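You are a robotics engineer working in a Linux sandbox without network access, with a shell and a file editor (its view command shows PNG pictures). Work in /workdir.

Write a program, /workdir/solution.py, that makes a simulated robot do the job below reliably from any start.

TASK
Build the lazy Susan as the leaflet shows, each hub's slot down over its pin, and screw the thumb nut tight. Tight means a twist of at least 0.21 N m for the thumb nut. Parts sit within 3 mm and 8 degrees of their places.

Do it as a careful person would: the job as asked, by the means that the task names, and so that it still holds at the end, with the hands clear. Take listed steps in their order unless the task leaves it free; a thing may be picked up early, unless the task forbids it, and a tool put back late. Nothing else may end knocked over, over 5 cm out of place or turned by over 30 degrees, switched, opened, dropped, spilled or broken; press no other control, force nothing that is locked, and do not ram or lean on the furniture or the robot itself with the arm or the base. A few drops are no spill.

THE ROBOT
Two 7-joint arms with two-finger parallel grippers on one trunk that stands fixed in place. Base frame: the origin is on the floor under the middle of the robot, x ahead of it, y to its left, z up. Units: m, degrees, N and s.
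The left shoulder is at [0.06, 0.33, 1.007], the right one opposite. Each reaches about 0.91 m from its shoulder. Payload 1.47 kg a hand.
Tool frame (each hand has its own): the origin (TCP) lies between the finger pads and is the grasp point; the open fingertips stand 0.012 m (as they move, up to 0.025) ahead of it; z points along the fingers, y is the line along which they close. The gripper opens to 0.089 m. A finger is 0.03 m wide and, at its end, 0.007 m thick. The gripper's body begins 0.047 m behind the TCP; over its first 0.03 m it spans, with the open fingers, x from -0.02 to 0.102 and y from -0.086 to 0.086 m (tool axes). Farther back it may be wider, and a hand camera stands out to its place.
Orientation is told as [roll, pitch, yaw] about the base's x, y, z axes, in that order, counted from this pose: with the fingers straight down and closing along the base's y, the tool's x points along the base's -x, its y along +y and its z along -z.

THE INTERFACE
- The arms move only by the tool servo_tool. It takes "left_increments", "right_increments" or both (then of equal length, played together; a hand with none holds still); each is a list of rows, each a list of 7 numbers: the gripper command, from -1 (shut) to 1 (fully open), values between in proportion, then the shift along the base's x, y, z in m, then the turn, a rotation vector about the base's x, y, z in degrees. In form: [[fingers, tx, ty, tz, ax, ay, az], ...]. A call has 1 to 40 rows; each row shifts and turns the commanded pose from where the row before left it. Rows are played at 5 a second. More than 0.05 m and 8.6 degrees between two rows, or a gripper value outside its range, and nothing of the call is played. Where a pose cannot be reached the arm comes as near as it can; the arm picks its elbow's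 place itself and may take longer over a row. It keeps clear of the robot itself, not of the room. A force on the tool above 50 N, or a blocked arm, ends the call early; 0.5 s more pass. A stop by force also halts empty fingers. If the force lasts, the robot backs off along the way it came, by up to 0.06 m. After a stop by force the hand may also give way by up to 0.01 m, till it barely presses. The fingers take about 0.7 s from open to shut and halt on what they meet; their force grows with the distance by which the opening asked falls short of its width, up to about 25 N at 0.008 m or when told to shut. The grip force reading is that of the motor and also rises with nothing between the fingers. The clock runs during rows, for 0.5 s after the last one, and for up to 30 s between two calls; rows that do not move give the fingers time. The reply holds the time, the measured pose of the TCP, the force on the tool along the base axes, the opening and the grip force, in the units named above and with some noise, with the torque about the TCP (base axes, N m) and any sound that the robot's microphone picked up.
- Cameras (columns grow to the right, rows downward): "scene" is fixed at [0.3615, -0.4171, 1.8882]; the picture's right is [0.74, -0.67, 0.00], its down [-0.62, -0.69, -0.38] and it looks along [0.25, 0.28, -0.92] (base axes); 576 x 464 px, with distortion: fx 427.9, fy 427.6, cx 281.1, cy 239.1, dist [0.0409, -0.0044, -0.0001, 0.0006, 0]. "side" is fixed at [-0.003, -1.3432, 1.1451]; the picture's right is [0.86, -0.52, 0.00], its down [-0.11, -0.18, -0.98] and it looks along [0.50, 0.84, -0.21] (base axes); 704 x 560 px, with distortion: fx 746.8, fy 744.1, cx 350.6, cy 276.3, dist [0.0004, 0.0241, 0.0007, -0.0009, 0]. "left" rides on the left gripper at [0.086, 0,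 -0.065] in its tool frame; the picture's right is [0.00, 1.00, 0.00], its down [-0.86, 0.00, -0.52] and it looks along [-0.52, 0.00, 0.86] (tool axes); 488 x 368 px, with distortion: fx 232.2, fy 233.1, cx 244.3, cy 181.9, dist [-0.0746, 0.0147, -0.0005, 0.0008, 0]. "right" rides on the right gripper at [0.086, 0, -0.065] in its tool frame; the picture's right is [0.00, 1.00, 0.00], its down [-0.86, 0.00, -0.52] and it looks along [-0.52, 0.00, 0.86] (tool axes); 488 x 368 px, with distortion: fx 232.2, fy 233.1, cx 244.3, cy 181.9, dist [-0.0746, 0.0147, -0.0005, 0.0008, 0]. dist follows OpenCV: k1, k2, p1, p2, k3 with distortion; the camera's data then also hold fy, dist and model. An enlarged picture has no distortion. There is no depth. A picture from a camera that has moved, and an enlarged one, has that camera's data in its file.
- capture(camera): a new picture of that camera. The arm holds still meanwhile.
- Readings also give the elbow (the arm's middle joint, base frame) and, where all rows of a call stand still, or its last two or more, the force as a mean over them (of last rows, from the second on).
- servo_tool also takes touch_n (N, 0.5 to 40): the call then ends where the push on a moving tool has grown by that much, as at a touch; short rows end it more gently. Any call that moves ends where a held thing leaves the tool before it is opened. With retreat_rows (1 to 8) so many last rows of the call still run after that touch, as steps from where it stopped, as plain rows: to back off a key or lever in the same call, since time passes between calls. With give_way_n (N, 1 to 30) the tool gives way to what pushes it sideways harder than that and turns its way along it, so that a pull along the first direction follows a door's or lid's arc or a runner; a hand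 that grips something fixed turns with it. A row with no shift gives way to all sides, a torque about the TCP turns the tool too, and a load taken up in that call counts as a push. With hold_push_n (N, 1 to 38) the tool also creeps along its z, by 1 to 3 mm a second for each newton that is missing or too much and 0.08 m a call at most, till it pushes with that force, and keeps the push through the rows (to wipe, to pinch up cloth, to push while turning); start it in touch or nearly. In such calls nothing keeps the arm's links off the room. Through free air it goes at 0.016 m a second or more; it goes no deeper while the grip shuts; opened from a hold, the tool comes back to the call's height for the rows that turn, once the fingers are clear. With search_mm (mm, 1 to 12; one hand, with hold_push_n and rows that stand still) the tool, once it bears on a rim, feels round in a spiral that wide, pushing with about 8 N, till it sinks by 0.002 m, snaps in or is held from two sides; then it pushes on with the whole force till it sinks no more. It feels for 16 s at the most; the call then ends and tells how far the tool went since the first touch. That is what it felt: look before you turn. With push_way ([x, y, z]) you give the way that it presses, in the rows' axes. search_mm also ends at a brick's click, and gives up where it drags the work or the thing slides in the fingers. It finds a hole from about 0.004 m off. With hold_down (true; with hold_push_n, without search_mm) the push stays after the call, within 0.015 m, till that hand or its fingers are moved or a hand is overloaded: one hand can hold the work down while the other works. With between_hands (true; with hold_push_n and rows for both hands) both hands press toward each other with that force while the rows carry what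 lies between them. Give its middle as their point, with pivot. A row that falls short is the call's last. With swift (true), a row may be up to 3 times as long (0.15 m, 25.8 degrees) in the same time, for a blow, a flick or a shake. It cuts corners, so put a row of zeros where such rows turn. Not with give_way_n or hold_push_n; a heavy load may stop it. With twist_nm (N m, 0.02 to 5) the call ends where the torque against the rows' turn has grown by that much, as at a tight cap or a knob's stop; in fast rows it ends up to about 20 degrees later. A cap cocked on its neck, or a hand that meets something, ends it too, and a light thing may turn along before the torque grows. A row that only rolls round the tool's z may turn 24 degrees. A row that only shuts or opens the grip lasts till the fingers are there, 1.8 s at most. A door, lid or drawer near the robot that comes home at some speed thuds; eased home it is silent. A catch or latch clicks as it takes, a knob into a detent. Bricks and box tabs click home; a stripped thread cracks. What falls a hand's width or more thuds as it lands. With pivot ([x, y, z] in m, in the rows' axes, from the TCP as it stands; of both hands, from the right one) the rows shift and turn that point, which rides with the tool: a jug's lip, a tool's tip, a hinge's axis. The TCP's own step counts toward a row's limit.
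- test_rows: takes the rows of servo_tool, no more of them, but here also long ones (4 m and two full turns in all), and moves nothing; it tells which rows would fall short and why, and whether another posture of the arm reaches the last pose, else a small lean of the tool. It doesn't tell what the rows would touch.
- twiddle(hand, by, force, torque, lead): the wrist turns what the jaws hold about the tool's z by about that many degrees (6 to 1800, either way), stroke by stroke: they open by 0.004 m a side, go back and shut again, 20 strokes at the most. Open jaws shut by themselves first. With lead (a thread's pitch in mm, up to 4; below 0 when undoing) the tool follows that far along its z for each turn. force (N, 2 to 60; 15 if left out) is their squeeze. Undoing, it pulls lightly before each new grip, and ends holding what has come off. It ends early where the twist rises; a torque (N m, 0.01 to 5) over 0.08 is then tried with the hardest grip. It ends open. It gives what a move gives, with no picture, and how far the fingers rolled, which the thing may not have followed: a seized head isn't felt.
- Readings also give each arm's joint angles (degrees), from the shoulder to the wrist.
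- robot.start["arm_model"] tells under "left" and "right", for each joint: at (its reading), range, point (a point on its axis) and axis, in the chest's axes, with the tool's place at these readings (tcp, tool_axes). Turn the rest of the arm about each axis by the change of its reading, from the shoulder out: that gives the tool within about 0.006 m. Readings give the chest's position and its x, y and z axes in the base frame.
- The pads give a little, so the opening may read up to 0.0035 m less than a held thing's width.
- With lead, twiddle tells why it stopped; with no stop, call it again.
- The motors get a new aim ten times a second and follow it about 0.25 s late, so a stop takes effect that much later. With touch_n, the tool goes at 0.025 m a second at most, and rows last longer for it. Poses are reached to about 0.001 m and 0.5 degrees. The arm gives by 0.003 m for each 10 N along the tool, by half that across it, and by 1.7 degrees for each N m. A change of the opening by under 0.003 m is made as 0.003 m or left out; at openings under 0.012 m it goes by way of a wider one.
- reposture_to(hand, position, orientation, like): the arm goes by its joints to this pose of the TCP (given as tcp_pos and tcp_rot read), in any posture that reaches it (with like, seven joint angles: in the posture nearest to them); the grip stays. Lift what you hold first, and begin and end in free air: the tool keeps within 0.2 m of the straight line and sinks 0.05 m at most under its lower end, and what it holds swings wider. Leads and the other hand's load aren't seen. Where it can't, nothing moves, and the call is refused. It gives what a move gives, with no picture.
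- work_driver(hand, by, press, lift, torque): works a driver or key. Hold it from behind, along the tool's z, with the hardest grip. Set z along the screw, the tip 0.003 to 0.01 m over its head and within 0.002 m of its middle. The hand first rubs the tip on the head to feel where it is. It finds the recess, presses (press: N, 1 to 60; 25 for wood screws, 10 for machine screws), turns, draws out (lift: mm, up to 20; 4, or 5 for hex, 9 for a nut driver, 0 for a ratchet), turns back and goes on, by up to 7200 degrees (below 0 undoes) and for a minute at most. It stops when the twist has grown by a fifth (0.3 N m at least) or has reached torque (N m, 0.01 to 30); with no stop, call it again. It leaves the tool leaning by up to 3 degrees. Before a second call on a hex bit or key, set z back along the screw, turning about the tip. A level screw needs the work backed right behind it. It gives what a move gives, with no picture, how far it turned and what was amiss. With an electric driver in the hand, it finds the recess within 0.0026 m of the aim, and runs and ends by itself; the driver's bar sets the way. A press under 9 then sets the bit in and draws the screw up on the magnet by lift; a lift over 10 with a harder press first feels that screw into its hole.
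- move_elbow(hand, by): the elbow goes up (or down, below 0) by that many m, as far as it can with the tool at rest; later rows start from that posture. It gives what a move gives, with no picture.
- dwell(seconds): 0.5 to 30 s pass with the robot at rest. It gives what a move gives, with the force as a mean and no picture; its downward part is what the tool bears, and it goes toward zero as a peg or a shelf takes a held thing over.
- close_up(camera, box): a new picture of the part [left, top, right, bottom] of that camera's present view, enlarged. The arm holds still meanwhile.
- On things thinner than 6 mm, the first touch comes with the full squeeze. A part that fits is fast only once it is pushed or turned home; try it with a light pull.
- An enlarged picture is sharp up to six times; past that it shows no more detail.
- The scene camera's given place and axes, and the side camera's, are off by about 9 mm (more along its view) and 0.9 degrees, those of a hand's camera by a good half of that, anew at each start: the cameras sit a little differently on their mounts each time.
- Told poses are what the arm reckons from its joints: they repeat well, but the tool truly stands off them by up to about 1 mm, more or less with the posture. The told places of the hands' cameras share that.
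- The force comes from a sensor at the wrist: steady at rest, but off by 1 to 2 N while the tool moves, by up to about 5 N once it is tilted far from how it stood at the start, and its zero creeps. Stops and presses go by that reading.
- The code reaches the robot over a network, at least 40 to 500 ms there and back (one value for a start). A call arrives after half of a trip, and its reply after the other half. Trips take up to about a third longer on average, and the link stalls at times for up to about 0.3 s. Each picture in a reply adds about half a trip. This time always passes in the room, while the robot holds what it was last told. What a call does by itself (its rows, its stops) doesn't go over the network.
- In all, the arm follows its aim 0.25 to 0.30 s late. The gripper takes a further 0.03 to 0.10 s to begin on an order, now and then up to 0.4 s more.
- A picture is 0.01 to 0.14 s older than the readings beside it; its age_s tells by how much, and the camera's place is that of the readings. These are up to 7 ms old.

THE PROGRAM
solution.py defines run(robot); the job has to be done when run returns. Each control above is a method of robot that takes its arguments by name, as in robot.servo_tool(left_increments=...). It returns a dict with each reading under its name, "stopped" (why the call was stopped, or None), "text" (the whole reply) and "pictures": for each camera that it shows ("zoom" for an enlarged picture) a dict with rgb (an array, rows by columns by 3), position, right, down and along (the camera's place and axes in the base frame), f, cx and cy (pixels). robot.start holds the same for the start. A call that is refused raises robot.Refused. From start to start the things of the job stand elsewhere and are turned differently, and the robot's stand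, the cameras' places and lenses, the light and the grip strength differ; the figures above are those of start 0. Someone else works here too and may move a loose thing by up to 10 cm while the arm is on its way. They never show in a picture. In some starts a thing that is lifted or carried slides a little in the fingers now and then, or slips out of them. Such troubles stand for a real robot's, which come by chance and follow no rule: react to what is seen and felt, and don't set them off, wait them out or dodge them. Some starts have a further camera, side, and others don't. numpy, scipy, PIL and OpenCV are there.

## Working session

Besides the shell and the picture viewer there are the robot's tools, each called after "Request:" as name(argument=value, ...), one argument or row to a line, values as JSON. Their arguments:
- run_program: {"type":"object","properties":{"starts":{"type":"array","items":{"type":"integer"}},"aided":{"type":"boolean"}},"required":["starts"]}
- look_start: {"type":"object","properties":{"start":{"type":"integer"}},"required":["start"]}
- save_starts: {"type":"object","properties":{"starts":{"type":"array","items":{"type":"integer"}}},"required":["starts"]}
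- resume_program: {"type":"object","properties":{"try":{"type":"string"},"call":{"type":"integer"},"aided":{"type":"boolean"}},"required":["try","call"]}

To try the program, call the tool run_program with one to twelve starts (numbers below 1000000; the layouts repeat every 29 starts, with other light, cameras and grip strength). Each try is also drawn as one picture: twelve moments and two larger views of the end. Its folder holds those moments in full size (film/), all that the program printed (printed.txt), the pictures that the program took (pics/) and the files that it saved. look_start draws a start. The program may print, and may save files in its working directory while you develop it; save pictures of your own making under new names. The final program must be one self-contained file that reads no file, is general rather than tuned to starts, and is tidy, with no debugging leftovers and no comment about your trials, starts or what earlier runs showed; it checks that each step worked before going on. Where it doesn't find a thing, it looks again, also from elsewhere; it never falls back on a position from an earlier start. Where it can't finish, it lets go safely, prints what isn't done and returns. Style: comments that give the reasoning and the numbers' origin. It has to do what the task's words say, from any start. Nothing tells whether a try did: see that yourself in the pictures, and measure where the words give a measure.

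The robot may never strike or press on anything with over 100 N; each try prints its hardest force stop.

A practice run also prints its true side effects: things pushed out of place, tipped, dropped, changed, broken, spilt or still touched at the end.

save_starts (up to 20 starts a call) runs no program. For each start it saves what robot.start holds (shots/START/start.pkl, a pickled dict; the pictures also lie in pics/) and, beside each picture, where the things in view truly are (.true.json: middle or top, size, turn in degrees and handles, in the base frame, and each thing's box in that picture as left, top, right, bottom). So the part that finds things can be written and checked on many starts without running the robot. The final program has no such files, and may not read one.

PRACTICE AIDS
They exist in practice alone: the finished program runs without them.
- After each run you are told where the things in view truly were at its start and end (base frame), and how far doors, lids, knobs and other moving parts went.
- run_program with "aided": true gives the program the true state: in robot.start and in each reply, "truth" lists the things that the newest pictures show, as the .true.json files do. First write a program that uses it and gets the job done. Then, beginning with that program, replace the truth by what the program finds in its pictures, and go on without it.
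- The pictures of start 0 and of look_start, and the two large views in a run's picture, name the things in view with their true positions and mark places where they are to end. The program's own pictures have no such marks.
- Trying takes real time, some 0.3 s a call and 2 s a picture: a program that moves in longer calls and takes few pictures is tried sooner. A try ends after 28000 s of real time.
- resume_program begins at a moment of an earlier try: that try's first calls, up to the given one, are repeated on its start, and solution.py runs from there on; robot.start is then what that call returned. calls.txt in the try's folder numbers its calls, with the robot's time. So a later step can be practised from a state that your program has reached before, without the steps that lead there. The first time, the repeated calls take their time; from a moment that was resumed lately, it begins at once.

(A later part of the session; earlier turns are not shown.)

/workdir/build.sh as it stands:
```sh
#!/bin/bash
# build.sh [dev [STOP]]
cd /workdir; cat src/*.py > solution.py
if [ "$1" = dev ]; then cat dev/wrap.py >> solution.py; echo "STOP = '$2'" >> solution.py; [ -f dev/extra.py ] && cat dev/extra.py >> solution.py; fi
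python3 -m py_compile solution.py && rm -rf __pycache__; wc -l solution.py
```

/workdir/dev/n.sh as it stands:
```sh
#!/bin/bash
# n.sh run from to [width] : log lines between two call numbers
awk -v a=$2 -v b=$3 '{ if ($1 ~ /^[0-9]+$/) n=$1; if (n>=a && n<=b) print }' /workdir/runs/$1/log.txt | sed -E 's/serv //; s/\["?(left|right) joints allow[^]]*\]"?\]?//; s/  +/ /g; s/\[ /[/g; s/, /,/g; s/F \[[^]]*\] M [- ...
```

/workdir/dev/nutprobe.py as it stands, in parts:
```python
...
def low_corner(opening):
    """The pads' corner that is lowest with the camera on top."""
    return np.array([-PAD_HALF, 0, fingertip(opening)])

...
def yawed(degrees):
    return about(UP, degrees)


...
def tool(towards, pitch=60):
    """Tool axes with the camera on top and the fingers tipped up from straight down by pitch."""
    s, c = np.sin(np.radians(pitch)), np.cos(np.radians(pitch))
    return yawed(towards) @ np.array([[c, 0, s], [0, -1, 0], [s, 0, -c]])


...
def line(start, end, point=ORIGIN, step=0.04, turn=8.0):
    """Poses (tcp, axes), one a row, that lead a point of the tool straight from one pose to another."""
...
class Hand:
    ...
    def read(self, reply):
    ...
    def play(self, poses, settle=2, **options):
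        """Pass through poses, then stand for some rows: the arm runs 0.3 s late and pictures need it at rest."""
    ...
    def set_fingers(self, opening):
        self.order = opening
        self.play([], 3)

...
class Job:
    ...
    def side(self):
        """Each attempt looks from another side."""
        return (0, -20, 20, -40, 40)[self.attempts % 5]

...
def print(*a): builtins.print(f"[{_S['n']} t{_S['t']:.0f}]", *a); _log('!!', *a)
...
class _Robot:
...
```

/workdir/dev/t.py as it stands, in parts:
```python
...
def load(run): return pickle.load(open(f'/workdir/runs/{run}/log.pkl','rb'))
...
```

Request:
resume_program(
  try="045_start105",
  call=327,
  aided=true,
)

```text
start 105: the program ran to its end; ended at 946 s after 9 calls; force stops 0; side effects: carousel collar is still touched; picture: runs/047_start105/film.png
truly, at the start (base frame, m): carousel base middle [0.782, -0.096, 0.761], turned -81.0 degrees; carousel pole middle [0.564, -0.07, 0.759], turned 0.0 degrees; shelf pin middle [0.716, 0.077, 0.757], turned -99.0 degrees; shelf hub middle [0.588, 0.128, 0.751], turned -91.0 degrees; bearing ring middle [0.585, 0.213, 0.744], turned -81.0 degrees; carousel shelf middle [0.77, 0.243, 0.755], turned -89.0 degrees; shelf collar middle [0.566, 0.276, 0.747], turned -90.0 degrees; shelf pin middle [0.641, -0.312, 0.757], turned -81.0 degrees; shelf hub middle [0.57, -0.31, 0.751], turned -110.0 degrees; bearing ring middle [0.573, -0.396, 0.744], turned -91.0 degrees; carousel shelf middle [0.849, -0.436, 0.755], turned -95.0 degrees; shelf collar middle [0.67, -0.397, 0.747], turned -113.0 degrees; pivot plate middle [0.586, 0.338, 0.746], turned -94.0 degrees; thumb nut middle [0.584, -0.54, 0.747], turned -115.0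 degrees; pole rest middle [0.565, -0.069, 0.749], turned -90.0 degrees; pin rest middle [0.641, -0.311, 0.748], turned -81.0 degrees
truly, at the end (base frame, m): carousel base middle [0.782, -0.096, 0.761], turned -81.0 degrees; carousel pole middle [0.783, -0.096, 0.892], turned 99.0 degrees; shelf pin middle [0.782, -0.096, 0.801], turned -81.0 degrees; shelf hub middle [0.782, -0.096, 0.922], turned -81.0 degrees; bearing ring middle [0.782, -0.096, 0.822], turned -94.0 degrees; carousel shelf middle [0.783, -0.096, 0.841], turned -112.0 degrees; shelf collar middle [0.723, -0.06, 1.048], turned -135.0 degrees; shelf pin middle [0.784, -0.096, 0.916], turned -81.0 degrees; shelf hub middle [0.783, -0.096, 0.807], turned -81.0 degrees; carousel shelf middle [0.783, -0.096, 0.956], turned -69.0 degrees; shelf collar middle [0.783, -0.096, 0.863], turned -88.0 degrees; pivot plate middle [0.586, 0.338, 0.746], turned -94.0 degrees; thumb nut middle [0.584, -0.54, 0.747], turned -115.0 degrees; pin rest middle [0.641, -0.311, 0.748], turned -81.0 degrees; pin rest middle [0.716, 0.078, 0.748], turned -99.0 degrees; pole rest middle [0.565, -0.069, 0.749], turned -90.0 degrees
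[(' pole', [0.783, -0.096, 0.892], 99.0, 0), ('f pin', [0.782, -0.096, 0.801], -81.0, 90), ('f hub', [0.782, -0.096, 0.922], -81.0, 0), ('f pin', [0.784, -0.096, 0.916], -81.0, 90)]
[(' pole', [0.783, -0.096, 0.892], 99.0, 0), ('f pin', [0.782, -0.096, 0.801], -81.0, 90), ('f hub', [0.782, -0.096, 0.922], -81.0, 0), ('f pin', [0.784, -0.096, 0.916], -81.0, 90)]
[(' pole', [0.783, -0.096, 0.892], 99.0, 0), ('f pin', [0.782, -0.096, 0.801], -81.0, 90), ('f hub', [0.782, -0.096, 0.922], -81.0, 0), ('f pin', [0.784, -0.096, 0.916], -81.0, 90)]
```

```bash
cd /workdir && cat > solution.py <<'E'
def run(robot):
    T=robot.capture(camera='side')['truth']
    print([(t['name'][-5:],t['centre'],round(t['yaw'],1),t['tilt']) for t in T if t['name'] in ('shelf pin','carousel pole') or t['name']=='shelf hub' and t['centre'][2]>0.9])
E
dev/n.sh 045_start105 328 360 150
```

```text
328 zoom l collar[0.723,-0.06,1.048]y-135t1 shelf[0.783,-0.096,0.956]y-69t0
 ~ locate_held V328 collar -> ([0.7237 -0.06 1.042 ] R[0.5 0.3 -44.5] 1.000)
329 zoom l collar[0.723,-0.06,1.048]y-135t1 shelf[0.783,-0.096,0.956]y-69t0
 ~ locate_pole_top V329 -> ([0.7836 -0.0964 1.0066] 0.921)
330 t761 l 4 [0.7737 -0.0906 1.0675] az-31 o 0.0308 [49 45 -25 69 47 12 -32] 
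331 t763 l 3 [0.7736 -0.0906 1.0603] az-31 o 0.0308 [48 45 -24 70 48 10 -32] 
332 t768 l 18 [0.7737 -0.0902 1.0134] az-31 o 0.0308 [46 47 -18 71 54 5 -40] touch 
333 t770 l 6 [0.7738 -0.0905 0.9994] az-30 o 0.0308 [44 48 -15 71 54 3 -43] touch 
334 t772 l 3 [0.7734 -0.0908 0.9956] az-30 o 0.0471 [44 48 -14 71 55 2 -44] 
335 t773 l 3 [0.7711 -0.089 1.0231] az-30 o 0.0471 [46 46 -18 72 53 5 -40] 
336 t775 l 3 [0.7711 -0.0891 1.0228] az-30 o 0.0239 [46 46 -18 72 53 5 -40] 
337 t777 l 6 [0.7707 -0.0895 1.0107] az-30 o 0.0239 [45 47 -16 72 53 3 -41] touch ['stop 5 (left hand): the force on the tool changed by as much as wa
 ~ over collar 0.1
338 t779 l 4 [0.7191 -0.0591 1.0404] az-30 o 0.0239 [45 32 -10 90 56 -2 -49] 
== fit the pivot plate
339 t782 l 4 [0.6667 -0.0294 1.0406] az-30 o 0.06 [29 21 12 104 63 -12 -62] 
340 t786 l 14 [0.5015 0.3371 0.8357] az1 o 0.06 [-40 35 40 164 7 -73 -24] 
 ~ map 341 plate(0.586,0.337;0.99)
342 zoom l plate[0.586,0.338,0.746]y-94t0 ring[0.782,-0.096,0.822]y-94t0
 ~ locate_lying V342 plate -> ([0.5868 0.3378 0.74 ] 1.000)
343 t791 l 5 [0.5765 0.338 0.795 ] az1 o 0.0699 [-34 47 36 147 7 -68 -28] 
344 zoom l plate[0.586,0.338,0.746]y-94t0 pin[0.782,-0.096,0.801]y-81t90
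 ~ locate_lying V344 plate -> ([0.5867 0.3376 0.74 ] 1.000)
345 t793 l 3 [0.5762 0.3372 0.7823] az1 o 0.0699 [-34 49 35 146 6 -69 -28] 
346 t796 l 7 [0.5769 0.3383 0.7663] az1 o 0.0699 [-33 53 33 144 5 -70 -29] touch 
347 t798 l 3 [0.5769 0.3383 0.7665] az1 o 0.0536 [-33 53 33 144 5 -70 -29] 
348 t800 l 6 [0.5764 0.3373 0.811 ] az1 o 0.0536 [-36 43 38 148 9 -65 -27] 
349 t806 l 15 [0.7145 -0.0545 1.0833] az-30 o 0.0536 [54 29 -24 90 52 5 -42] 
350 t807 l 3 [0.7152 -0.056 1.0677] az-30 o 0.0536 [52 30 -20 91 55 3 -44] 
351 zoom l plate[0.724,-0.061,1.047]y-126t1 collar[0.782,-0.096,0.978]y-135t0
 ~ locate_held V351 plate -> ([0.7243 -0.0617 1.0405] R[0.4 -0.5 -31.6] 0.875)
352 zoom l plate[0.724,-0.061,1.047]y-126t1 collar[0.782,-0.096,0.978]y-135t0
 ~ locate_pole_top V352 -> ([0.7838 -0.0964 1.0066] 0.908)
353 t811 l 4 [0.7747 -0.091 1.0657] az-31 o 0.0536 [50 46 -28 68 51 13 -33] 
354 t812 l 3 [0.7758 -0.0906 1.06 ] az-31 o 0.0536 [50 46 -26 68 52 12 -34] 
355 t816 l 12 [0.7756 -0.0907 1.0338] az-31 o 0.0536 [48 47 -22 70 54 8 -38] touch 
356 t818 l 3 [0.7755 -0.0903 1.0304] az-31 o 0.0697 [48 47 -22 70 54 9 -38] 
357 t820 l 3 [0.7718 -0.0889 1.056 ] az-31 o 0.0697 [49 45 -25 70 52 11 -35] 
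358 t822 l 3 [0.7718 -0.089 1.0556] az-31 o 0.0239 [49 45 -25 70 52 11 -35] 
359 t824 l 6 [0.7723 -0.0893 1.0448] az-31 o 0.0239 [48 45 -23 70 52 9 -37] touch ['stop 5 (left hand): the force on the tool changed by as much as wa
 ~ over plate 0.9
360 t826 l 4 [0.7207 -0.0584 1.0742] az-31 o 0.0239 [52 30 -22 89 53 4 -42] 
== screw the thumb nut tight
```

Request:
resume_program(
  try="045_start105",
  call=376,
  aided=true,
)

```text
start 105: the program ran to its end; ended at 861 s after 1 calls; force stops 0; side effects: carousel nut is still touched; picture: runs/048_start105/film.png
truly, at the start (base frame, m): carousel base middle [0.782, -0.096, 0.761], turned -81.0 degrees; carousel pole middle [0.564, -0.07, 0.759], turned 0.0 degrees; shelf pin middle [0.716, 0.077, 0.757], turned -99.0 degrees; shelf hub middle [0.588, 0.128, 0.751], turned -91.0 degrees; bearing ring middle [0.585, 0.213, 0.744], turned -81.0 degrees; carousel shelf middle [0.77, 0.243, 0.755], turned -89.0 degrees; shelf collar middle [0.566, 0.276, 0.747], turned -90.0 degrees; shelf pin middle [0.641, -0.312, 0.757], turned -81.0 degrees; shelf hub middle [0.57, -0.31, 0.751], turned -110.0 degrees; bearing ring middle [0.573, -0.396, 0.744], turned -91.0 degrees; carousel shelf middle [0.849, -0.436, 0.755], turned -95.0 degrees; shelf collar middle [0.67, -0.397, 0.747], turned -113.0 degrees; pivot plate middle [0.586, 0.338, 0.746], turned -94.0 degrees; thumb nut middle [0.584, -0.54, 0.747], turned -115.0 degrees; pole rest middle [0.565, -0.069, 0.749], turned -90.0 degrees; pin rest middle [0.641, -0.311, 0.748], turned -81.0 degrees
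truly, at the end (base frame, m): carousel base middle [0.782, -0.096, 0.761], turned -81.0 degrees; carousel pole middle [0.783, -0.096, 0.892], turned 99.0 degrees; carousel shelf middle [0.783, -0.096, 0.841], turned -112.0 degrees; shelf collar middle [0.782, -0.096, 0.978], turned -135.0 degrees; carousel shelf middle [0.783, -0.096, 0.956], turned -69.0 degrees; shelf collar middle [0.783, -0.096, 0.863], turned -88.0 degrees; pivot plate middle [0.783, -0.096, 1.013], turned -126.0 degrees; thumb nut middle [0.733, -0.144, 1.048], turned -50.0 degrees; pin rest middle [0.716, 0.078, 0.748], turned -99.0 degrees; pin rest middle [0.641, -0.311, 0.748], turned -81.0 degrees; pole rest middle [0.565, -0.069, 0.749], turned -90.0 degrees
[(' pole', [0.783, -0.096, 0.892], 99.0, 0)]
```

Request:
resume_program(
  try="045_start105",
  call=350,
  aided=true,
)

```text
start 105: the program ran to its end; ended at 808 s after 1 calls; force stops 0; side effects: carousel bracket is still touched; picture: runs/049_start105/film.png
truly, at the start (base frame, m): carousel base middle [0.782, -0.096, 0.761], turned -81.0 degrees; carousel pole middle [0.564, -0.07, 0.759], turned 0.0 degrees; shelf pin middle [0.716, 0.077, 0.757], turned -99.0 degrees; shelf hub middle [0.588, 0.128, 0.751], turned -91.0 degrees; bearing ring middle [0.585, 0.213, 0.744], turned -81.0 degrees; carousel shelf middle [0.77, 0.243, 0.755], turned -89.0 degrees; shelf collar middle [0.566, 0.276, 0.747], turned -90.0 degrees; shelf pin middle [0.641, -0.312, 0.757], turned -81.0 degrees; shelf hub middle [0.57, -0.31, 0.751], turned -110.0 degrees; bearing ring middle [0.573, -0.396, 0.744], turned -91.0 degrees; carousel shelf middle [0.849, -0.436, 0.755], turned -95.0 degrees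; shelf collar middle [0.67, -0.397, 0.747], turned -113.0 degrees; pivot plate middle [0.586, 0.338, 0.746], turned -94.0 degrees; thumb nut middle [0.584, -0.54, 0.747], turned -115.0 degrees; pole rest middle [0.565, -0.069, 0.749], turned -90.0 degrees; pin rest middle [0.641, -0.311, 0.748], turned -81.0 degrees
truly, at the end (base frame, m): carousel base middle [0.782, -0.096, 0.761], turned -81.0 degrees; carousel pole middle [0.783, -0.096, 0.892], turned 99.0 degrees; carousel shelf middle [0.783, -0.096, 0.841], turned -112.0 degrees; shelf collar middle [0.782, -0.096, 0.978], turned -135.0 degrees; carousel shelf middle [0.783, -0.096, 0.956], turned -69.0 degrees; shelf collar middle [0.783, -0.096, 0.863], turned -88.0 degrees; pivot plate middle [0.724, -0.061, 1.047], turned -126.0 degrees; thumb nut middle [0.584, -0.54, 0.747], turned -115.0 degrees; pin rest middle [0.641, -0.311, 0.748], turned -81.0 degrees; pin rest middle [0.716, 0.078, 0.748], turned -99.0 degrees; pole rest middle [0.565, -0.069, 0.749], turned -90.0 degrees
[(' pole', [0.783, -0.096, 0.892], 99.0, 0)]
```

```bash
cd /workdir && ls runs/047_start105/pics runs/049_start105/pics | head -40; python3 - <<'E'
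import cv2,glob,numpy as np
ims=[cv2.imread(sorted(glob.glob(f'runs/{r}_start105/pics/*side.png'))[-1]) for r in ('047','049')]
cv2.imwrite('pics/a.png',np.hstack(ims))
E
```

```text
runs/047_start105/pics:
377_side.json
377_side.png
381_side.json
381_side.png
385_side.json
385_side.png

runs/049_start105/pics:
403_side.json
403_side.png
```

View /workdir/pics/a.png

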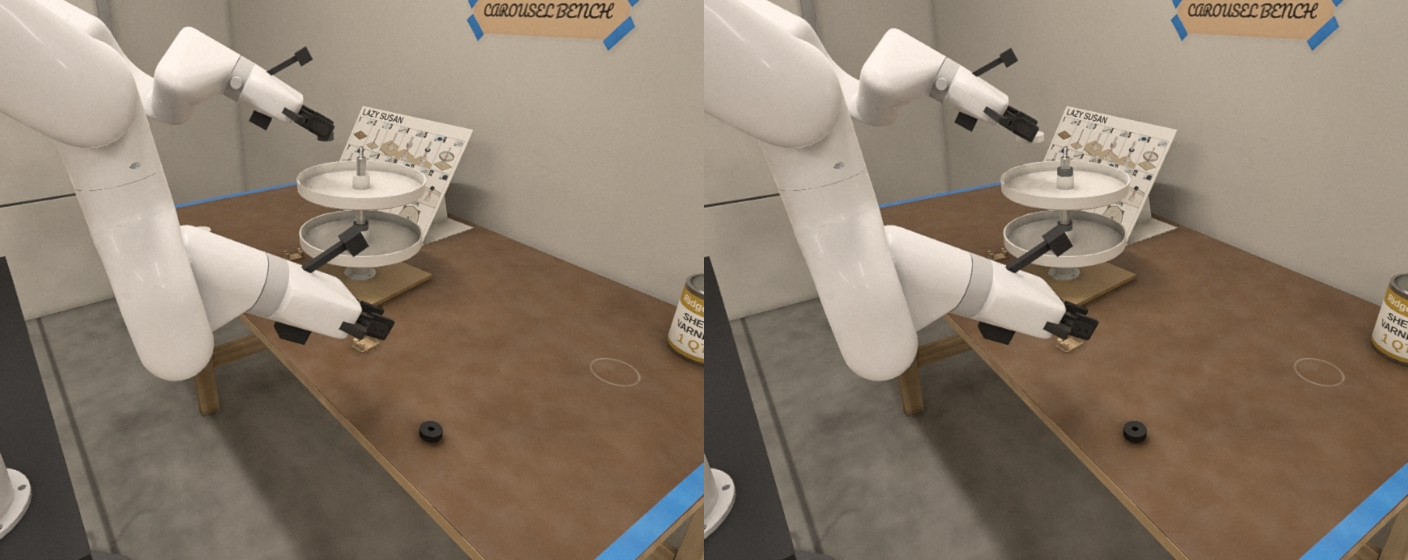

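```bash
cd /workdir && python3 - <<'E'
import pickle
s=pickle.load(open('shots/18/start.pkl','rb'))
open('dev/extra.py','w').write(f'''
ARM={s['arm_model']!r}
def run(robot):
    robot.start.setdefault('arm_model',ARM); robot.start.setdefault('chest position',[0,0,1.007])
    robot=_Robot(robot); job=Job(robot)
    h=min(job.hands,key=lambda h:h.tcp[2]); h.order=0.04
    h.go(np.array([0.64,-0.096+0.2*h.sign,0.80]),tool(-50*h.sign,82))
    T=robot.capture(camera=h.side)['truth']
    print([(t['name'][-5:],t['centre'],round(t['yaw'],1),t['tilt']) for t in T if t['name'] in ('shelf pin','carousel pole') or t['name']=='shelf hub' and t['centre'][2]>0.9])
''')
E
./build.sh dev ""
```

```text
2147 solution.py
```

Request:
resume_program(
  try="045_start105",
  call=350,
  aided=true,
)

```text
start 105: the program crashed; ended at 811 s after 1 calls; force stops 0; side effects: carousel bracket is still touched; picture: runs/050_start105/film.png
truly, at the start (base frame, m): carousel base middle [0.782, -0.096, 0.761], turned -81.0 degrees; carousel pole middle [0.564, -0.07, 0.759], turned 0.0 degrees; shelf pin middle [0.716, 0.077, 0.757], turned -99.0 degrees; shelf hub middle [0.588, 0.128, 0.751], turned -91.0 degrees; bearing ring middle [0.585, 0.213, 0.744], turned -81.0 degrees; carousel shelf middle [0.77, 0.243, 0.755], turned -89.0 degrees; shelf collar middle [0.566, 0.276, 0.747], turned -90.0 degrees; shelf pin middle [0.641, -0.312, 0.757], turned -81.0 degrees; shelf hub middle [0.57, -0.31, 0.751], turned -110.0 degrees; bearing ring middle [0.573, -0.396, 0.744], turned -91.0 degrees; carousel shelf middle [0.849, -0.436, 0.755], turned -95.0 degrees; shelf collar middle [0.67, -0.397, 0.747], turned -113.0 degrees; pivot plate middle [0.586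, 0.338, 0.746], turned -94.0 degrees; thumb nut middle [0.584, -0.54, 0.747], turned -115.0 degrees; pole rest middle [0.565, -0.069, 0.749], turned -90.0 degrees; pin rest middle [0.641, -0.311, 0.748], turned -81.0 degrees
truly, at the end (base frame, m): carousel base middle [0.782, -0.096, 0.761], turned -81.0 degrees; carousel pole middle [0.783, -0.096, 0.892], turned 99.0 degrees; shelf hub middle [0.782, -0.096, 0.922], turned -81.0 degrees; carousel shelf middle [0.783, -0.096, 0.841], turned -112.0 degrees; shelf collar middle [0.782, -0.096, 0.978], turned -135.0 degrees; shelf pin middle [0.784, -0.096, 0.916], turned -81.0 degrees; carousel shelf middle [0.783, -0.096, 0.956], turned -69.0 degrees; shelf collar middle [0.783, -0.096, 0.863], turned -88.0 degrees; pivot plate middle [0.724, -0.061, 1.047], turned -126.0 degrees; thumb nut middle [0.584, -0.54, 0.747], turned -115.0 degrees; pin rest middle [0.641, -0.311, 0.748], turned -81.0 degrees; pole rest middle [0.565, -0.069, 0.749], turned -90.0 degrees; pin rest middle [0.716, 0.078, 0.748], turned -99.0 degrees
Traceback (most recent call last):
  File "solution.py", line 2145, in run
    h.go(np.array([0.64,-0.096+0.2*h.sign,0.80]),tool(-50*h.sign,82))
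    ~~~~^^^^^^^^^^^^^^^^^^^^^^^^^^^^^^^^^^^^^^^^^^^^^^^^^^^^^^^^^^^^^
  File "solution.py", line 937, in go
    raise Mishap(f"the {self.side} arm was stopped: {self.stopped}")
<run_path>.Mishap: the right arm was stopped: stopped in row 11 (right hand): the arm was blocked (forearm on something outside); the commanded pose is now the measured one
```

```bash
cd /workdir && sed -i 's/np.array(\[0.64,-0.096+0.2\*h.sign,0.80\]),tool(-50\*h.sign,82)/np.array([0.62,-0.096+0.28*h.sign,0.815]),tool(-35*h.sign,66)/' dev/extra.py && ./build.sh dev ""
```

```text
2147 solution.py
```

Request:
resume_program(
  try="045_start105",
  call=379,
  aided=true,
)

```text
start 105: the program ran to its end; ended at 870 s after 2 calls; force stops 0; side effects: carousel nut is still touched; picture: runs/051_start105/film.png
truly, at the start (base frame, m): carousel base middle [0.782, -0.096, 0.761], turned -81.0 degrees; carousel pole middle [0.564, -0.07, 0.759], turned 0.0 degrees; shelf pin middle [0.716, 0.077, 0.757], turned -99.0 degrees; shelf hub middle [0.588, 0.128, 0.751], turned -91.0 degrees; bearing ring middle [0.585, 0.213, 0.744], turned -81.0 degrees; carousel shelf middle [0.77, 0.243, 0.755], turned -89.0 degrees; shelf collar middle [0.566, 0.276, 0.747], turned -90.0 degrees; shelf pin middle [0.641, -0.312, 0.757], turned -81.0 degrees; shelf hub middle [0.57, -0.31, 0.751], turned -110.0 degrees; bearing ring middle [0.573, -0.396, 0.744], turned -91.0 degrees; carousel shelf middle [0.849, -0.436, 0.755], turned -95.0 degrees; shelf collar middle [0.67, -0.397, 0.747], turned -113.0 degrees; pivot plate middle [0.586, 0.338, 0.746], turned -94.0 degrees; thumb nut middle [0.584, -0.54, 0.747], turned -115.0 degrees; pole rest middle [0.565, -0.069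, 0.749], turned -90.0 degrees; pin rest middle [0.641, -0.311, 0.748], turned -81.0 degrees
truly, at the end (base frame, m): carousel base middle [0.782, -0.096, 0.761], turned -81.0 degrees; carousel pole middle [0.783, -0.096, 0.892], turned 99.0 degrees; carousel shelf middle [0.784, -0.096, 0.841], turned -112.0 degrees; shelf collar middle [0.784, -0.096, 0.978], turned -136.0 degrees; carousel shelf middle [0.784, -0.096, 0.956], turned -69.0 degrees; shelf collar middle [0.784, -0.096, 0.863], turned -88.0 degrees; pivot plate middle [0.785, -0.096, 1.013], turned -126.0 degrees; thumb nut middle [0.785, -0.096, 1.035], turned -51.0 degrees; pin rest middle [0.716, 0.078, 0.748], turned -99.0 degrees; pole rest middle [0.565, -0.069, 0.749], turned -90.0 degrees; pin rest middle [0.641, -0.311, 0.748], turned -81.0 degrees
[2 t869] [(' pole', [0.783, -0.096, 0.892], 99.0, 0)]
```

```bash
cd /workdir && python3 - <<'E'
import pickle
s=pickle.load(open('shots/18/start.pkl','rb'))
open('dev/extra.py','w').write(f'''
ARM={s['arm_model']!r}
def run(robot):
    robot.start.setdefault('arm_model',ARM); robot.start.setdefault('chest position',[0,0,1.007])
    robot=_Robot(robot); job=Job(robot)
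    def show(c):
        T=robot.capture(camera=c)['truth']
        print(c,[(t['centre'],round(t['yaw'],1),t['tilt']) for t in T if t['name']=='shelf pin' and t['centre'][2]>0.9])
    h=job.left; h.order=0.04
    h.go(np.array([0.55,0.16,0.87]),tool(-40,88))
    for c in ('left','side','scene'): show(c)
    r=job.right; r.order=0
    foot=r.at(low_corner(0.0316)-tool(0).T@[0.0015,0,0.0035]); point=r.axes.T@(foot-r.tcp)
    for k in range(5):
        turned=yawed(-10)@r.axes
        r.play(line(r.pose,(foot-0.0003*UP-turned@point,turned),point)); show('left')
''')
E
./build.sh dev ""
```

```text
2154 solution.py
```

Request:
resume_program(
  try="045_start105",
  call=379,
  aided=true,
)

```text
start 105: the program ran to its end; ended at 886 s after 14 calls; force stops 0; side effects: carousel nut is still touched; picture: runs/052_start105/film.png
truly, at the start (base frame, m): carousel base middle [0.782, -0.096, 0.761], turned -81.0 degrees; carousel pole middle [0.564, -0.07, 0.759], turned 0.0 degrees; shelf pin middle [0.716, 0.077, 0.757], turned -99.0 degrees; shelf hub middle [0.588, 0.128, 0.751], turned -91.0 degrees; bearing ring middle [0.585, 0.213, 0.744], turned -81.0 degrees; carousel shelf middle [0.77, 0.243, 0.755], turned -89.0 degrees; shelf collar middle [0.566, 0.276, 0.747], turned -90.0 degrees; shelf pin middle [0.641, -0.312, 0.757], turned -81.0 degrees; shelf hub middle [0.57, -0.31, 0.751], turned -110.0 degrees; bearing ring middle [0.573, -0.396, 0.744], turned -91.0 degrees; carousel shelf middle [0.849, -0.436, 0.755], turned -95.0 degrees; shelf collar middle [0.67, -0.397, 0.747], turned -113.0 degrees; pivot plate middle [0.586, 0.338, 0.746], turned -94.0 degrees; thumb nut middle [0.584, -0.54, 0.747], turned -115.0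 degrees; pole rest middle [0.565, -0.069, 0.749], turned -90.0 degrees; pin rest middle [0.641, -0.311, 0.748], turned -81.0 degrees
truly, at the end (base frame, m): carousel base middle [0.782, -0.096, 0.761], turned -81.0 degrees; carousel pole middle [0.784, -0.096, 0.895], turned 97.0 degrees; shelf hub middle [0.784, -0.096, 0.925], turned -83.0 degrees; carousel shelf middle [0.784, -0.096, 0.844], turned -114.0 degrees; shelf collar middle [0.784, -0.096, 0.981], turned -138.0 degrees; carousel shelf middle [0.784, -0.095, 0.959], turned -71.0 degrees; shelf collar middle [0.784, -0.096, 0.866], turned -90.0 degrees; pivot plate middle [0.785, -0.095, 1.016], turned -128.0 degrees; thumb nut middle [0.785, -0.096, 1.037], turned -102.0 degrees; pin rest middle [0.716, 0.078, 0.748], turned -99.0 degrees; pole rest middle [0.565, -0.069, 0.749], turned -90.0 degrees; pin rest middle [0.641, -0.311, 0.748], turned -81.0 degrees
[2 t870] left []
[3 t870] side []
[4 t870] scene []
[6 t874] left []
[8 t876] left []
[10 t879] left []
[12 t882] left []
[14 t885] left []
```

```bash
cd /workdir && ls runs/052_start105/pics | head; python3 - <<'E'
import cv2,glob,numpy as np
fs=sorted(glob.glob('runs/052_start105/pics/*left.png'))
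ims=[cv2.resize(cv2.imread(f)[0:150,170:370],None,fx=3.5,fy=3.5,interpolation=cv2.INTER_CUBIC) for f in (fs[0],fs[-1])]
cv2.imwrite('pics/a.png',np.hstack(ims))
E
```

```text
435_left.json
435_left.png
436_side.json
436_side.png
437_scene.json
437_scene.png
439_left.json
439_left.png
441_left.json
441_left.png
```

View /workdir/pics/a.png

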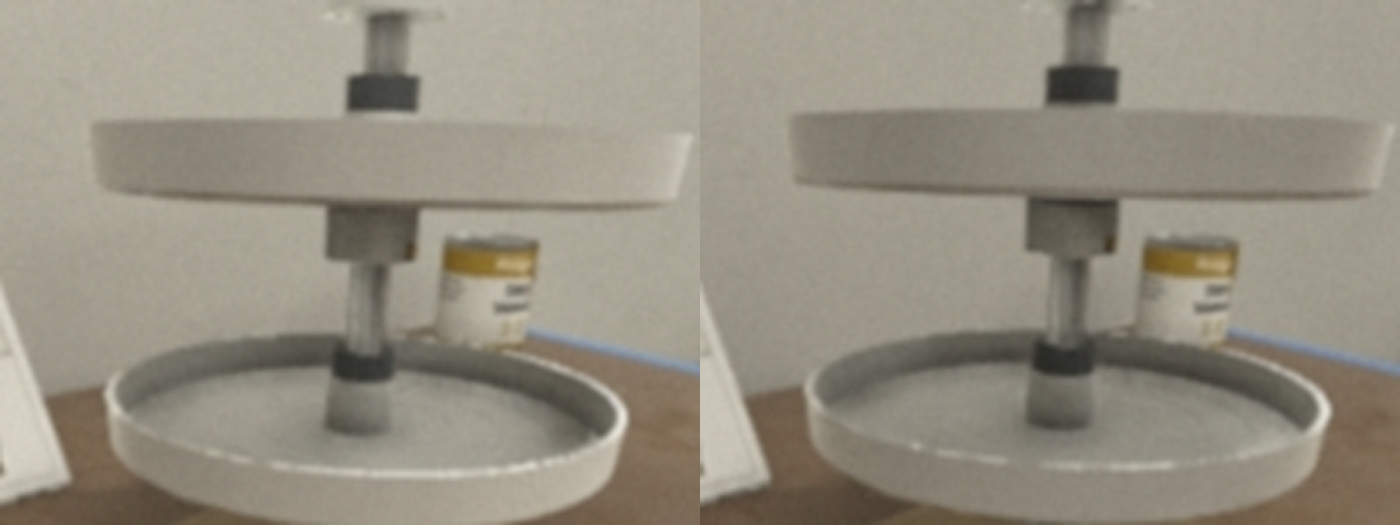

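```bash
cd /workdir && python3 - <<'E'
import pickle
s=pickle.load(open('shots/18/start.pkl','rb'))
open('dev/extra.py','w').write(f'''
ARM={s['arm_model']!r}
def run(robot):
    robot.start.setdefault('arm_model',ARM); robot.start.setdefault('chest position',[0,0,1.007])
    robot=_Robot(robot); job=Job(robot)
    def show(w):
        T=robot.close_up(camera='left',box=[235,30,315,90])['truth']
        print(w,job.right.tcp,job.right.force,[(t['centre'],round(t['yaw'],1),t['tilt']) for t in T if t['name'] in('shelf pin','shelf hub') and t['centre'][2]>0.9])
    h=job.left; h.order=0.04
    h.go(np.array([0.55,0.16,0.87]),tool(-40,88))
    show('set')
    r=job.right; r.order=0
    foot=r.at(low_corner(0.0316)-tool(0).T@[0.0015,0,0.0035]); point=r.axes.T@(foot-r.tcp)
    turned=yawed(-50)@r.axes
    r.play(line(r.pose,(foot-0.0003*UP-turned@point,turned),point)); show('turned')
    r.set_fingers(0.048); show('open')
''')
E
./build.sh dev ""
```

```text
2154 solution.py
```

Request:
resume_program(
  try="045_start105",
  call=379,
  aided=true,
)

```text
start 105: the program ran to its end; ended at 878 s after 6 calls; force stops 0; side effects: none; picture: runs/053_start105/film.png
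truly, at the start (base frame, m): carousel base middle [0.782, -0.096, 0.761], turned -81.0 degrees; carousel pole middle [0.564, -0.07, 0.759], turned 0.0 degrees; shelf pin middle [0.716, 0.077, 0.757], turned -99.0 degrees; shelf hub middle [0.588, 0.128, 0.751], turned -91.0 degrees; bearing ring middle [0.585, 0.213, 0.744], turned -81.0 degrees; carousel shelf middle [0.77, 0.243, 0.755], turned -89.0 degrees; shelf collar middle [0.566, 0.276, 0.747], turned -90.0 degrees; shelf pin middle [0.641, -0.312, 0.757], turned -81.0 degrees; shelf hub middle [0.57, -0.31, 0.751], turned -110.0 degrees; bearing ring middle [0.573, -0.396, 0.744], turned -91.0 degrees; carousel shelf middle [0.849, -0.436, 0.755], turned -95.0 degrees; shelf collar middle [0.67, -0.397, 0.747], turned -113.0 degrees; pivot plate middle [0.586, 0.338, 0.746], turned -94.0 degrees; thumb nut middle [0.584, -0.54, 0.747], turned -115.0 degrees; pole rest middle [0.565, -0.069, 0.749], turned -90.0 degrees; pin rest middle [0.641, -0.311, 0.748], turned -81.0 degrees
truly, at the end (base frame, m): carousel base middle [0.782, -0.096, 0.761], turned -81.0 degrees; carousel pole middle [0.783, -0.096, 0.892], turned 98.0 degrees; shelf hub middle [0.783, -0.096, 0.922], turned -83.0 degrees; carousel shelf middle [0.783, -0.096, 0.841], turned -113.0 degrees; shelf collar middle [0.783, -0.095, 0.978], turned -136.0 degrees; shelf pin middle [0.784, -0.096, 0.916], turned -82.0 degrees; carousel shelf middle [0.783, -0.095, 0.956], turned -70.0 degrees; shelf collar middle [0.783, -0.096, 0.863], turned -90.0 degrees; pivot plate middle [0.782, -0.095, 1.013], turned -127.0 degrees; thumb nut middle [0.783, -0.096, 1.034], turned -102.0 degrees; pin rest middle [0.716, 0.078, 0.748], turned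 -99.0 degrees; pole rest middle [0.565, -0.069, 0.749], turned -90.0 degrees; pin rest middle [0.641, -0.311, 0.748], turned -81.0 degrees
[2 t870] set [ 0.7756 -0.1042  1.0562] [-0.3 -0.5  1.5] [([0.784, -0.096, 0.922], -81.0, 0), ([0.785, -0.096, 0.916], -81.0, 90)]
[4 t873] turned [ 0.7725 -0.094   1.0541] [-0.4  0.  -4.3] [([0.784, -0.096, 0.922], -83.0, 1), ([0.785, -0.096, 0.916], -82.0, 90)]
[6 t877] open [ 0.7734 -0.0944  1.0542] [0.1 0.1 0.6] [([0.783, -0.096, 0.922], -83.0, 0), ([0.784, -0.096, 0.916], -82.0, 90)]
```

```bash
cd /workdir && for r in 99 101 102 109 110 103 104 106 107 108 111; do echo -n "$r: "; awk '/== screw the thumb/{p=1} p' runs/045_start$r/log.txt | awk '/locate_pole_top/{q=1} q&&/touch/{t=3} t>0{print; t--; if(t==0) exit}' | head -2 | sed -E 's/\[.stopped.*//; s/serv //; s/ o 0\.[0-9]+//; s/ M -?[0-9.]+//; s/^[0-9]+ t[0-9]+ //; s/ +/ /g' | tr '\n' '|'; echo; done
```

```text
99: r 14 [ 0.7112 -0.0852 1.0546] az46 F [-0.2, -0.4, 1.2] [ 9 36 -8 73 -109 -43 96] touch |r 9 [ 0.7067 -0.0753 1.0546] az-3 F [-0.6, 0.2, -0.6] [ 70 64 -96 74 -108 -43 175] |
101: r 14 [ 0.7441 -0.0929 1.0548] az45 F [-0.3, -1.1, -0.7] [-40 45 68 100 -27 8 -20] touch |r 9 [ 0.7404 -0.0832 1.0547] az-5 F [0.4, -0.5, -3.9] [ 73 36 -61 102 -7 6 45] |
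102: r 15 [ 0.7533 -0.1056 1.0548] az43 F [1.7, -0.1, 0.0] [-41 48 69 99 -35 8 -14] touch |r 9 [ 0.7498 -0.0943 1.0553] az-7 F [1.2, 0.9, 0.3] [ 68 35 -58 100 -20 7 56] |
109: r 14 [ 0.7427 -0.1108 1.0555] az43 F [0.4, -0.4, 0.3] [ 10 20 6 97 74 22 -90] touch |r 9 [ 0.7394 -0.1001 1.0556] az-7 F [0.5, -0.4, -0.1] [ 82 52 -74 100 49 12 4] |
110: r 14 [ 0.7206 -0.1121 1.0551] az43 F [0.1, -0.6, 0.0] [ 7 35 -8 73 -111 -42 97] touch |r 9 [ 0.7173 -0.1016 1.0544] az-7 F [-0.5, -1.1, -2.5] [ 67 68 -101 72 -105 -46 176] |
103: r 15 [ 0.7153 -0.1176 1.0553] az44 F [-0.3, -0.9, 0.1] [ 4 34 -5 75 -112 -42 96] touch |r 9 [ 0.7126 -0.1081 1.0552] az-7 F [-0.8, 1.7, -0.6] [ 70 61 -94 75 -114 -40 176] |
104: r 14 [ 0.7643 -0.1121 1.055 ] az42 F [-0.4, 0.7, -0.3] [-36 42 62 98 -10 7 -32] touch |r 9 [ 0.7612 -0.1017 1.0539] az-7 F [0.2, 0.0, -1.8] [ 71 42 -62 98 10 7 32] |
106: r 14 [ 0.78 -0.1026 1.0557] az43 F [2.4, -0.2, -0.7] [-31 43 60 93 -8 8 -34] touch |r 9 [ 0.7756 -0.0916 1.0553] az-7 F [2.0, -0.2, -1.0] [ 68 44 -60 93 10 8 33] |
107: r 15 [ 0.7659 -0.1172 1.0556] az42 F [0.6, 0.0, -0.2] [-40 49 68 96 -36 10 -13] touch |r 9 [ 0.763 -0.1076 1.0548] az-7 F [0.1, 0.7, -1.6] [ 62 34 -53 97 -28 8 61] |
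108: r 15 [ 0.7921 -0.1135 1.0549] az41 F [1.9, -5.4, -0.1] [-29 43 57 91 -3 8 -38] touch |r 9 [ 0.7893 -0.1029 1.0545] az-9 F [1.7, -4.5, -0.8] [ 65 46 -60 90 12 10 32] |
111: r 14 [ 0.7559 -0.1085 1.0538] az43 F [0.2, 0.1, 0.2] [-39 44 66 99 -21 8 -24] touch |r 9 [ 0.7519 -0.0974 1.0546] az-7 F [0.2, 0.4, 1.7] [ 72 40 -63 100 1 6 40] |
```

```bash
cd /workdir && python3 - <<'E'
s=open('dev/extra.py').read()
s=s[:s.index("    show('set')")]+"    show('turned')\n    job.right.set_fingers(0.048); show('open')\n"
open('dev/extra.py','w').write(s)
E
./build.sh dev ""
```

```text
2150 solution.py
```

Request:
resume_program(
  try="045_start105",
  call=380,
  aided=true,
)

```text
start 105: the program ran to its end; ended at 876 s after 4 calls; force stops 0; side effects: none; picture: runs/054_start105/film.png
truly, at the start (base frame, m): carousel base middle [0.782, -0.096, 0.761], turned -81.0 degrees; carousel pole middle [0.564, -0.07, 0.759], turned 0.0 degrees; shelf pin middle [0.716, 0.077, 0.757], turned -99.0 degrees; shelf hub middle [0.588, 0.128, 0.751], turned -91.0 degrees; bearing ring middle [0.585, 0.213, 0.744], turned -81.0 degrees; carousel shelf middle [0.77, 0.243, 0.755], turned -89.0 degrees; shelf collar middle [0.566, 0.276, 0.747], turned -90.0 degrees; shelf pin middle [0.641, -0.312, 0.757], turned -81.0 degrees; shelf hub middle [0.57, -0.31, 0.751], turned -110.0 degrees; bearing ring middle [0.573, -0.396, 0.744], turned -91.0 degrees; carousel shelf middle [0.849, -0.436, 0.755], turned -95.0 degrees; shelf collar middle [0.67, -0.397, 0.747], turned -113.0 degrees; pivot plate middle [0.586, 0.338, 0.746], turned -94.0 degrees; thumb nut middle [0.584, -0.54, 0.747], turned -115.0 degrees; pole rest middle [0.565, -0.069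, 0.749], turned -90.0 degrees; pin rest middle [0.641, -0.311, 0.748], turned -81.0 degrees
truly, at the end (base frame, m): carousel base middle [0.782, -0.096, 0.761], turned -81.0 degrees; carousel pole middle [0.783, -0.096, 0.892], turned 99.0 degrees; shelf hub middle [0.784, -0.096, 0.922], turned -81.0 degrees; carousel shelf middle [0.784, -0.096, 0.841], turned -112.0 degrees; shelf collar middle [0.784, -0.096, 0.978], turned -138.0 degrees; shelf pin middle [0.787, -0.096, 0.916], turned -80.0 degrees; bearing ring middle [0.783, -0.096, 0.937], turned -66.0 degrees; carousel shelf middle [0.783, -0.096, 0.956], turned -69.0 degrees; shelf collar middle [0.783, -0.096, 0.863], turned -89.0 degrees; pivot plate middle [0.784, -0.096, 1.013], turned -125.0 degrees; thumb nut middle [0.783, -0.096, 1.034], turned -103.0 degrees; pin rest middle [0.716, 0.078, 0.748], turned -99.0 degrees; pole rest middle [0.565, -0.069, 0.749], turned -90.0 degrees; pin rest middle [0.641, -0.311, 0.748], turned -81.0 degrees
[2 t872] turned [ 0.7719 -0.0947  1.0559] [-0.5  0.   0.1] [([0.784, -0.096, 0.922], -81.0, 0), ([0.787, -0.096, 0.916], -80.0, 90)]
[4 t875] open [ 0.7724 -0.095   1.0562] [ 0.4 -0.1  0. ] [([0.784, -0.096, 0.922], -81.0, 0), ([0.787, -0.096, 0.916], -80.0, 90)]
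```

```bash
cd /workdir && cat > dev/p6.py <<'E'
import re,glob,sys,numpy as np
acc=[];rounds=[];push=[]
for f in sorted(sum([glob.glob(f'runs/{r}_*/log.txt') for r in sys.argv[1:]],[])):
    for sec in re.split(r'\n== ',open(f).read()):
        if not re.match(r'fit the \w+ pin',sec): continue
        fits=re.findall(r'locate_pin_in_hole \(V\d+\) .*?\(\[(.*?)\] \[(.*?)\]',sec)
        outs=[round((float(b.split()[0])-float(a.split()[0]))*1e3,1) for a,b in fits]
        n=len(re.findall(r'locate_pin_at_hole',sec))-1
        push.append((sec[8],n)); acc.append(outs)
print(acc); print(push)
E
python3 dev/p6.py 040 044 045
```

```text
[[0.1], [0.0], [0.9], [0.2], [0.1], [0.4], [-0.5], [0.8], [0.9], [-1.4, 0.0], [-0.8], [-0.6], [-0.1], [0.4], [-0.5], [-0.7], [-0.3], [-0.4], [-1.6, 0.5], [0.4], [0.2], [0.7], [0.3], [-0.9], [-0.2], [-0.4], [-0.6], [-0.6], [-0.9], [0.6], [0.2], [0.5], [-0.5], [-1.2], [-0.8], [-0.1], [-0.3], [-0.4], [0.0], [0.0], [0.9], [-0.4], [-0.7], [0.8]]
[('l', 1), ('u', 1), ('l', 2), ('u', 1), ('l', 1), ('u', 1), ('l', 1), ('u', 1), ('l', 1), ('u', 1), ('l', 1), ('u', 1), ('l', 2), ('u', 1), ('l', 1), ('u', 1), ('l', 1), ('u', 3), ('l', 1), ('u', 2), ('l', 1), ('u', 1), ('l', 1), ('u', 1), ('l', 1), ('u', 1), ('l', 1), ('u', 1), ('l', 1), ('u', 1), ('l', 1), ('u', 3), ('l', 1), ('u', 1), ('l', 1), ('u', 1), ('l', 1), ('u', 2), ('l', 7), ('u', 1), ('l', 1), ('u', 1), ('l', 1), ('u', 1)]
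```

```bash
cd /workdir && for r in 110 102; do awk '/== screw the thumb/{p=1} p' runs/045_start$r/log.txt | tail -22 | head -19 | sed 's/serv //' | cut -c1-95; echo; done
```

```text
523 t1018 r 6 [ 0.7215 -0.1082  1.0444] az25 F [0.8, -0.4, -0.1] M 0.08 o 0.0309 [ 30  30 -22 1
524 t1020 r 6 [ 0.7209 -0.1056  1.0445] az12 F [0.1, -0.2, 0.5] M 0.04 o 0.0309 [ 45  31 -27 11
525 t1022 r 6 [ 0.7201 -0.1032  1.0441] az-1 F [0.4, -1.1, 0.2] M 0.13 o 0.0309 [ 60  37 -35 11
526 t1024 r 6 [ 0.7208 -0.1014  1.0437] az-14 F [-0.1, -1.1, -1.7] M 0.05 o 0.0309 [ 69  51 -44
527 t1026 r 6 [ 0.7213 -0.099   1.0436] az-26 F [-0.5, 0.0, -5.0] M 0.08 o 0.0309 [ 55  60 -30 
528 t1029 r 3 [ 0.7217 -0.0994  1.0425] az-26 F [0.1, -0.5, 0.2] M 0.09 o 0.0428 [ 55  61 -30  
529 t1032 r 15 [ 0.7252 -0.1119  1.046 ] az64 F [0.1, -0.5, -0.3] M 0.07 o 0.0428 [  4  58 -16 
530 t1034 r 3 [ 0.7253 -0.112   1.0461] az64 F [0.2, -0.4, -0.1] M 0.06 o 0.0309 [  4  58 -16  
531 t1036 r 6 [ 0.7232 -0.1107  1.0463] az51 F [0.6, -0.3, -0.1] M 0.07 o 0.0309 [ 10  44 -17  
532 t1038 r 6 [ 0.7218 -0.1088  1.0462] az38 F [0.4, -0.7, 0.1] M 0.1 o 0.0309 [ 18  34 -18 105
533 t1039 r 6 [ 0.7208 -0.1075  1.046 ] az25 F [0.8, -1.1, 0.0] M 0.16 o 0.0309 [ 31  30 -23 11
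534 t1041 r 6 [ 0.7201 -0.1054  1.0458] az12 F [0.2, -0.5, 0.4] M 0.12 o 0.0309 [ 46  31 -28 11
535 t1043 r 6 [ 0.7202 -0.1033  1.0452] az-0 F [0.7, -1.3, 0.3] M 0.2 o 0.0309 [ 60  37 -36 111
536 t1046 r 6 [ 0.7207 -0.1005  1.0455] az-13 F [0.4, -0.8, -0.4] M 0.33 o 0.0309 [ 70  52 -46 
537 t1048 r 6 [ 0.7213 -0.0984  1.0456] az-26 F [-0.2, 0.2, -2.0] M 0.39 o 0.0313 [ 55  61 -31 
538 t1050 r 3 [ 0.721  -0.0984  1.046 ] az-27 F [-0.2, -0.4, 0.1] M 0.1 o 0.0428 [ 54  62 -30  
539 t1051 r 4 [ 0.6671 -0.0715  1.076 ] az-27 F [0.0, -0.1, -0.2] M 0.04 o 0.0428 [ 62  54 -30 
!! The thumb nut took 0.29 N m.
!! The lazy Susan is built.

507 t1141 r 3 [ 0.7539 -0.0933  1.0452] az-17 F [1.2, 0.6, -0.6] M -0.14 o 0.0432 [ 54  56 -29 
508 t1144 r 12 [ 0.7578 -0.1034  1.0442] az53 F [1.8, 0.4, -0.6] M 0.19 o 0.0432 [  0  53  -3  
509 t1146 r 3 [ 0.7579 -0.1033  1.0443] az54 F [1.9, 0.3, -0.4] M 0.18 o 0.0317 [  0  53  -3  6
510 t1148 r 6 [ 0.7565 -0.1017  1.0442] az40 F [2.0, 0.4, -0.5] M 0.07 o 0.0317 [  6  40  -3  9
511 t1150 r 6 [ 0.7553 -0.0995  1.0446] az26 F [2.0, 0.3, -0.9] M 0.01 o 0.0317 [ 19  34  -8 10
512 t1153 r 6 [ 0.7542 -0.0973  1.0447] az11 F [1.7, 0.4, 1.8] M -0.01 o 0.0317 [ 36  35 -17 10
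513 t1155 r 6 [ 0.7536 -0.0956  1.0448] az-3 F [1.2, 0.6, 2.0] M -0.11 o 0.0317 [ 53  43 -28  9
514 t1157 r 6 [ 0.7546 -0.0927  1.0446] az-16 F [0.8, -0.4, 2.3] M -0.03 o 0.0317 [ 54  56 -30 
515 t1159 r 3 [ 0.7543 -0.0928  1.044 ] az-17 F [0.9, 0.5, -0.5] M -0.12 o 0.0435 [ 54  56 -29 
516 t1162 r 12 [ 0.7578 -0.1037  1.044 ] az54 F [2.1, 0.7, -0.6] M 0.19 o 0.0435 [  0  53  -3  
517 t1164 r 3 [ 0.7578 -0.1036  1.0441] az54 F [2.1, 0.7, -0.4] M 0.17 o 0.0307 [  0  53  -3  6
518 t1166 r 6 [ 0.756  -0.1023  1.0444] az39 F [2.4, 0.4, -0.9] M 0.13 o 0.0307 [  5  40  -2  9
519 t1168 r 6 [ 0.755  -0.0998  1.0444] az26 F [2.0, 0.7, -0.2] M 0.01 o 0.0307 [ 18  34  -7 10
520 t1170 r 6 [ 0.7537 -0.0978  1.0447] az11 F [1.9, 0.2, -0.1] M 0.03 o 0.0307 [ 36  34 -16 10
521 t1172 r 6 [ 0.754  -0.0945  1.0449] az-2 F [1.6, 0.3, 1.6] M 0.07 o 0.0307 [ 53  42 -29  98
522 t1174 r 6 [ 0.7551 -0.0921  1.0449] az-16 F [1.6, 0.5, 2.3] M 0.16 o 0.0317 [ 54  56 -29  6
523 t1176 r 3 [ 0.7538 -0.0929  1.0442] az-17 F [0.6, 0.5, -0.6] M -0.11 o 0.0419 [ 53  57 -28 
524 t1178 r 4 [ 0.6965 -0.0754  1.0742] az-17 F [0.7, 0.4, -0.7] M -0.09 o 0.0419 [ 62  47 -29 
!! The thumb nut took 0.27 N m.
```

```bash
cd /workdir && dev/n.sh 045_start107 96 114 170
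```

```text
96 t197 r 10 [0.4902 -0.3077 0.8346] az3 o 0.0598 [7 27 -4 166 0 -73 2] 
 ~ map 97 hub(0.572,-0.305;0.99) ring(0.567,-0.376;0.97) collar(0.567,-0.489;0.89) shelf(0.770,-0.441;0.99)
98 zoom r hub[0.573,-0.304,0.751]y-101t0 ring[0.566,-0.375,0.744]y-99t0
 ~ locate_lying V98 hub -> ([0.5736 -0.3045 0.74 ] 1.000)
 ~ locate_notch V98 -> (-10.722 0.433)
99 t202 r 4 [0.5613 -0.3067 0.8103] az9 o 0.0598 [2 35 -5 151 -12 -67 2] 
100 zoom r hub[0.606,-0.266,0.751]y-102t0 ring[0.566,-0.375,0.744]y-99t0
 ~ locate_lying V100 hub -> ([0.5665 -0.2946 0.74 ] 0.139)
!! fit the lower hub: the hub is not where it was seen
101 t205 r 6 [0.5491 -0.4397 0.8899] az-13 o 0.0598 [-2 15 -12 157 -2 -52 4] 
102 t208 l 7 [0.5196 0.1396 0.8904] az-30 o 0.0 [12 11 2 157 -18 -44 4] 
104 t211 l 7 [0.5498 0.32 0.89 ] az-1 o 0.0 [7 14 -6 159 -2 -54 2] 
105 t213 r 5 [0.56 -0.3214 0.8803] az-23 o 0.0598 [25 22 -2 148 51 -53 -9] 
106 t215 r 5 [0.4913 -0.2807 0.835 ] az-17 o 0.0598 [28 28 3 158 46 -65 4] 
 ~ map 107 hub(0.606,-0.266;0.99) ring(0.567,-0.376;0.98) collar(0.567,-0.488;0.88) nut(0.586,-0.583;0.83) shelf(0.767,-0.438;0.98)
!! fit the lower hub: the hub is not where it was seen
108 t220 r 5 [0.5591 -0.321 0.8799] az1 o 0.0598 [8 18 -7 157 -1 -55 2] 
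109 t221 r 5 [0.5506 -0.4401 0.8901] az-13 o 0.0598 [0 16 -13 157 -2 -52 4] 
110 t224 l 7 [0.5191 0.1395 0.889 ] az-10 o 0.0 [30 13 7 154 32 -46 -10] 
112 t227 l 7 [0.5506 0.3206 0.8908] az-1 o 0.0 [6 14 -6 159 -1 -53 2] 
113 t230 r 7 [0.5294 -0.3046 0.8354] az27 o 0.0598 [-9 30 -11 151 -47 -64 4] 
 ~ map 114 hub(0.606,-0.266;0.99) shelf(0.770,-0.438;0.76)
```

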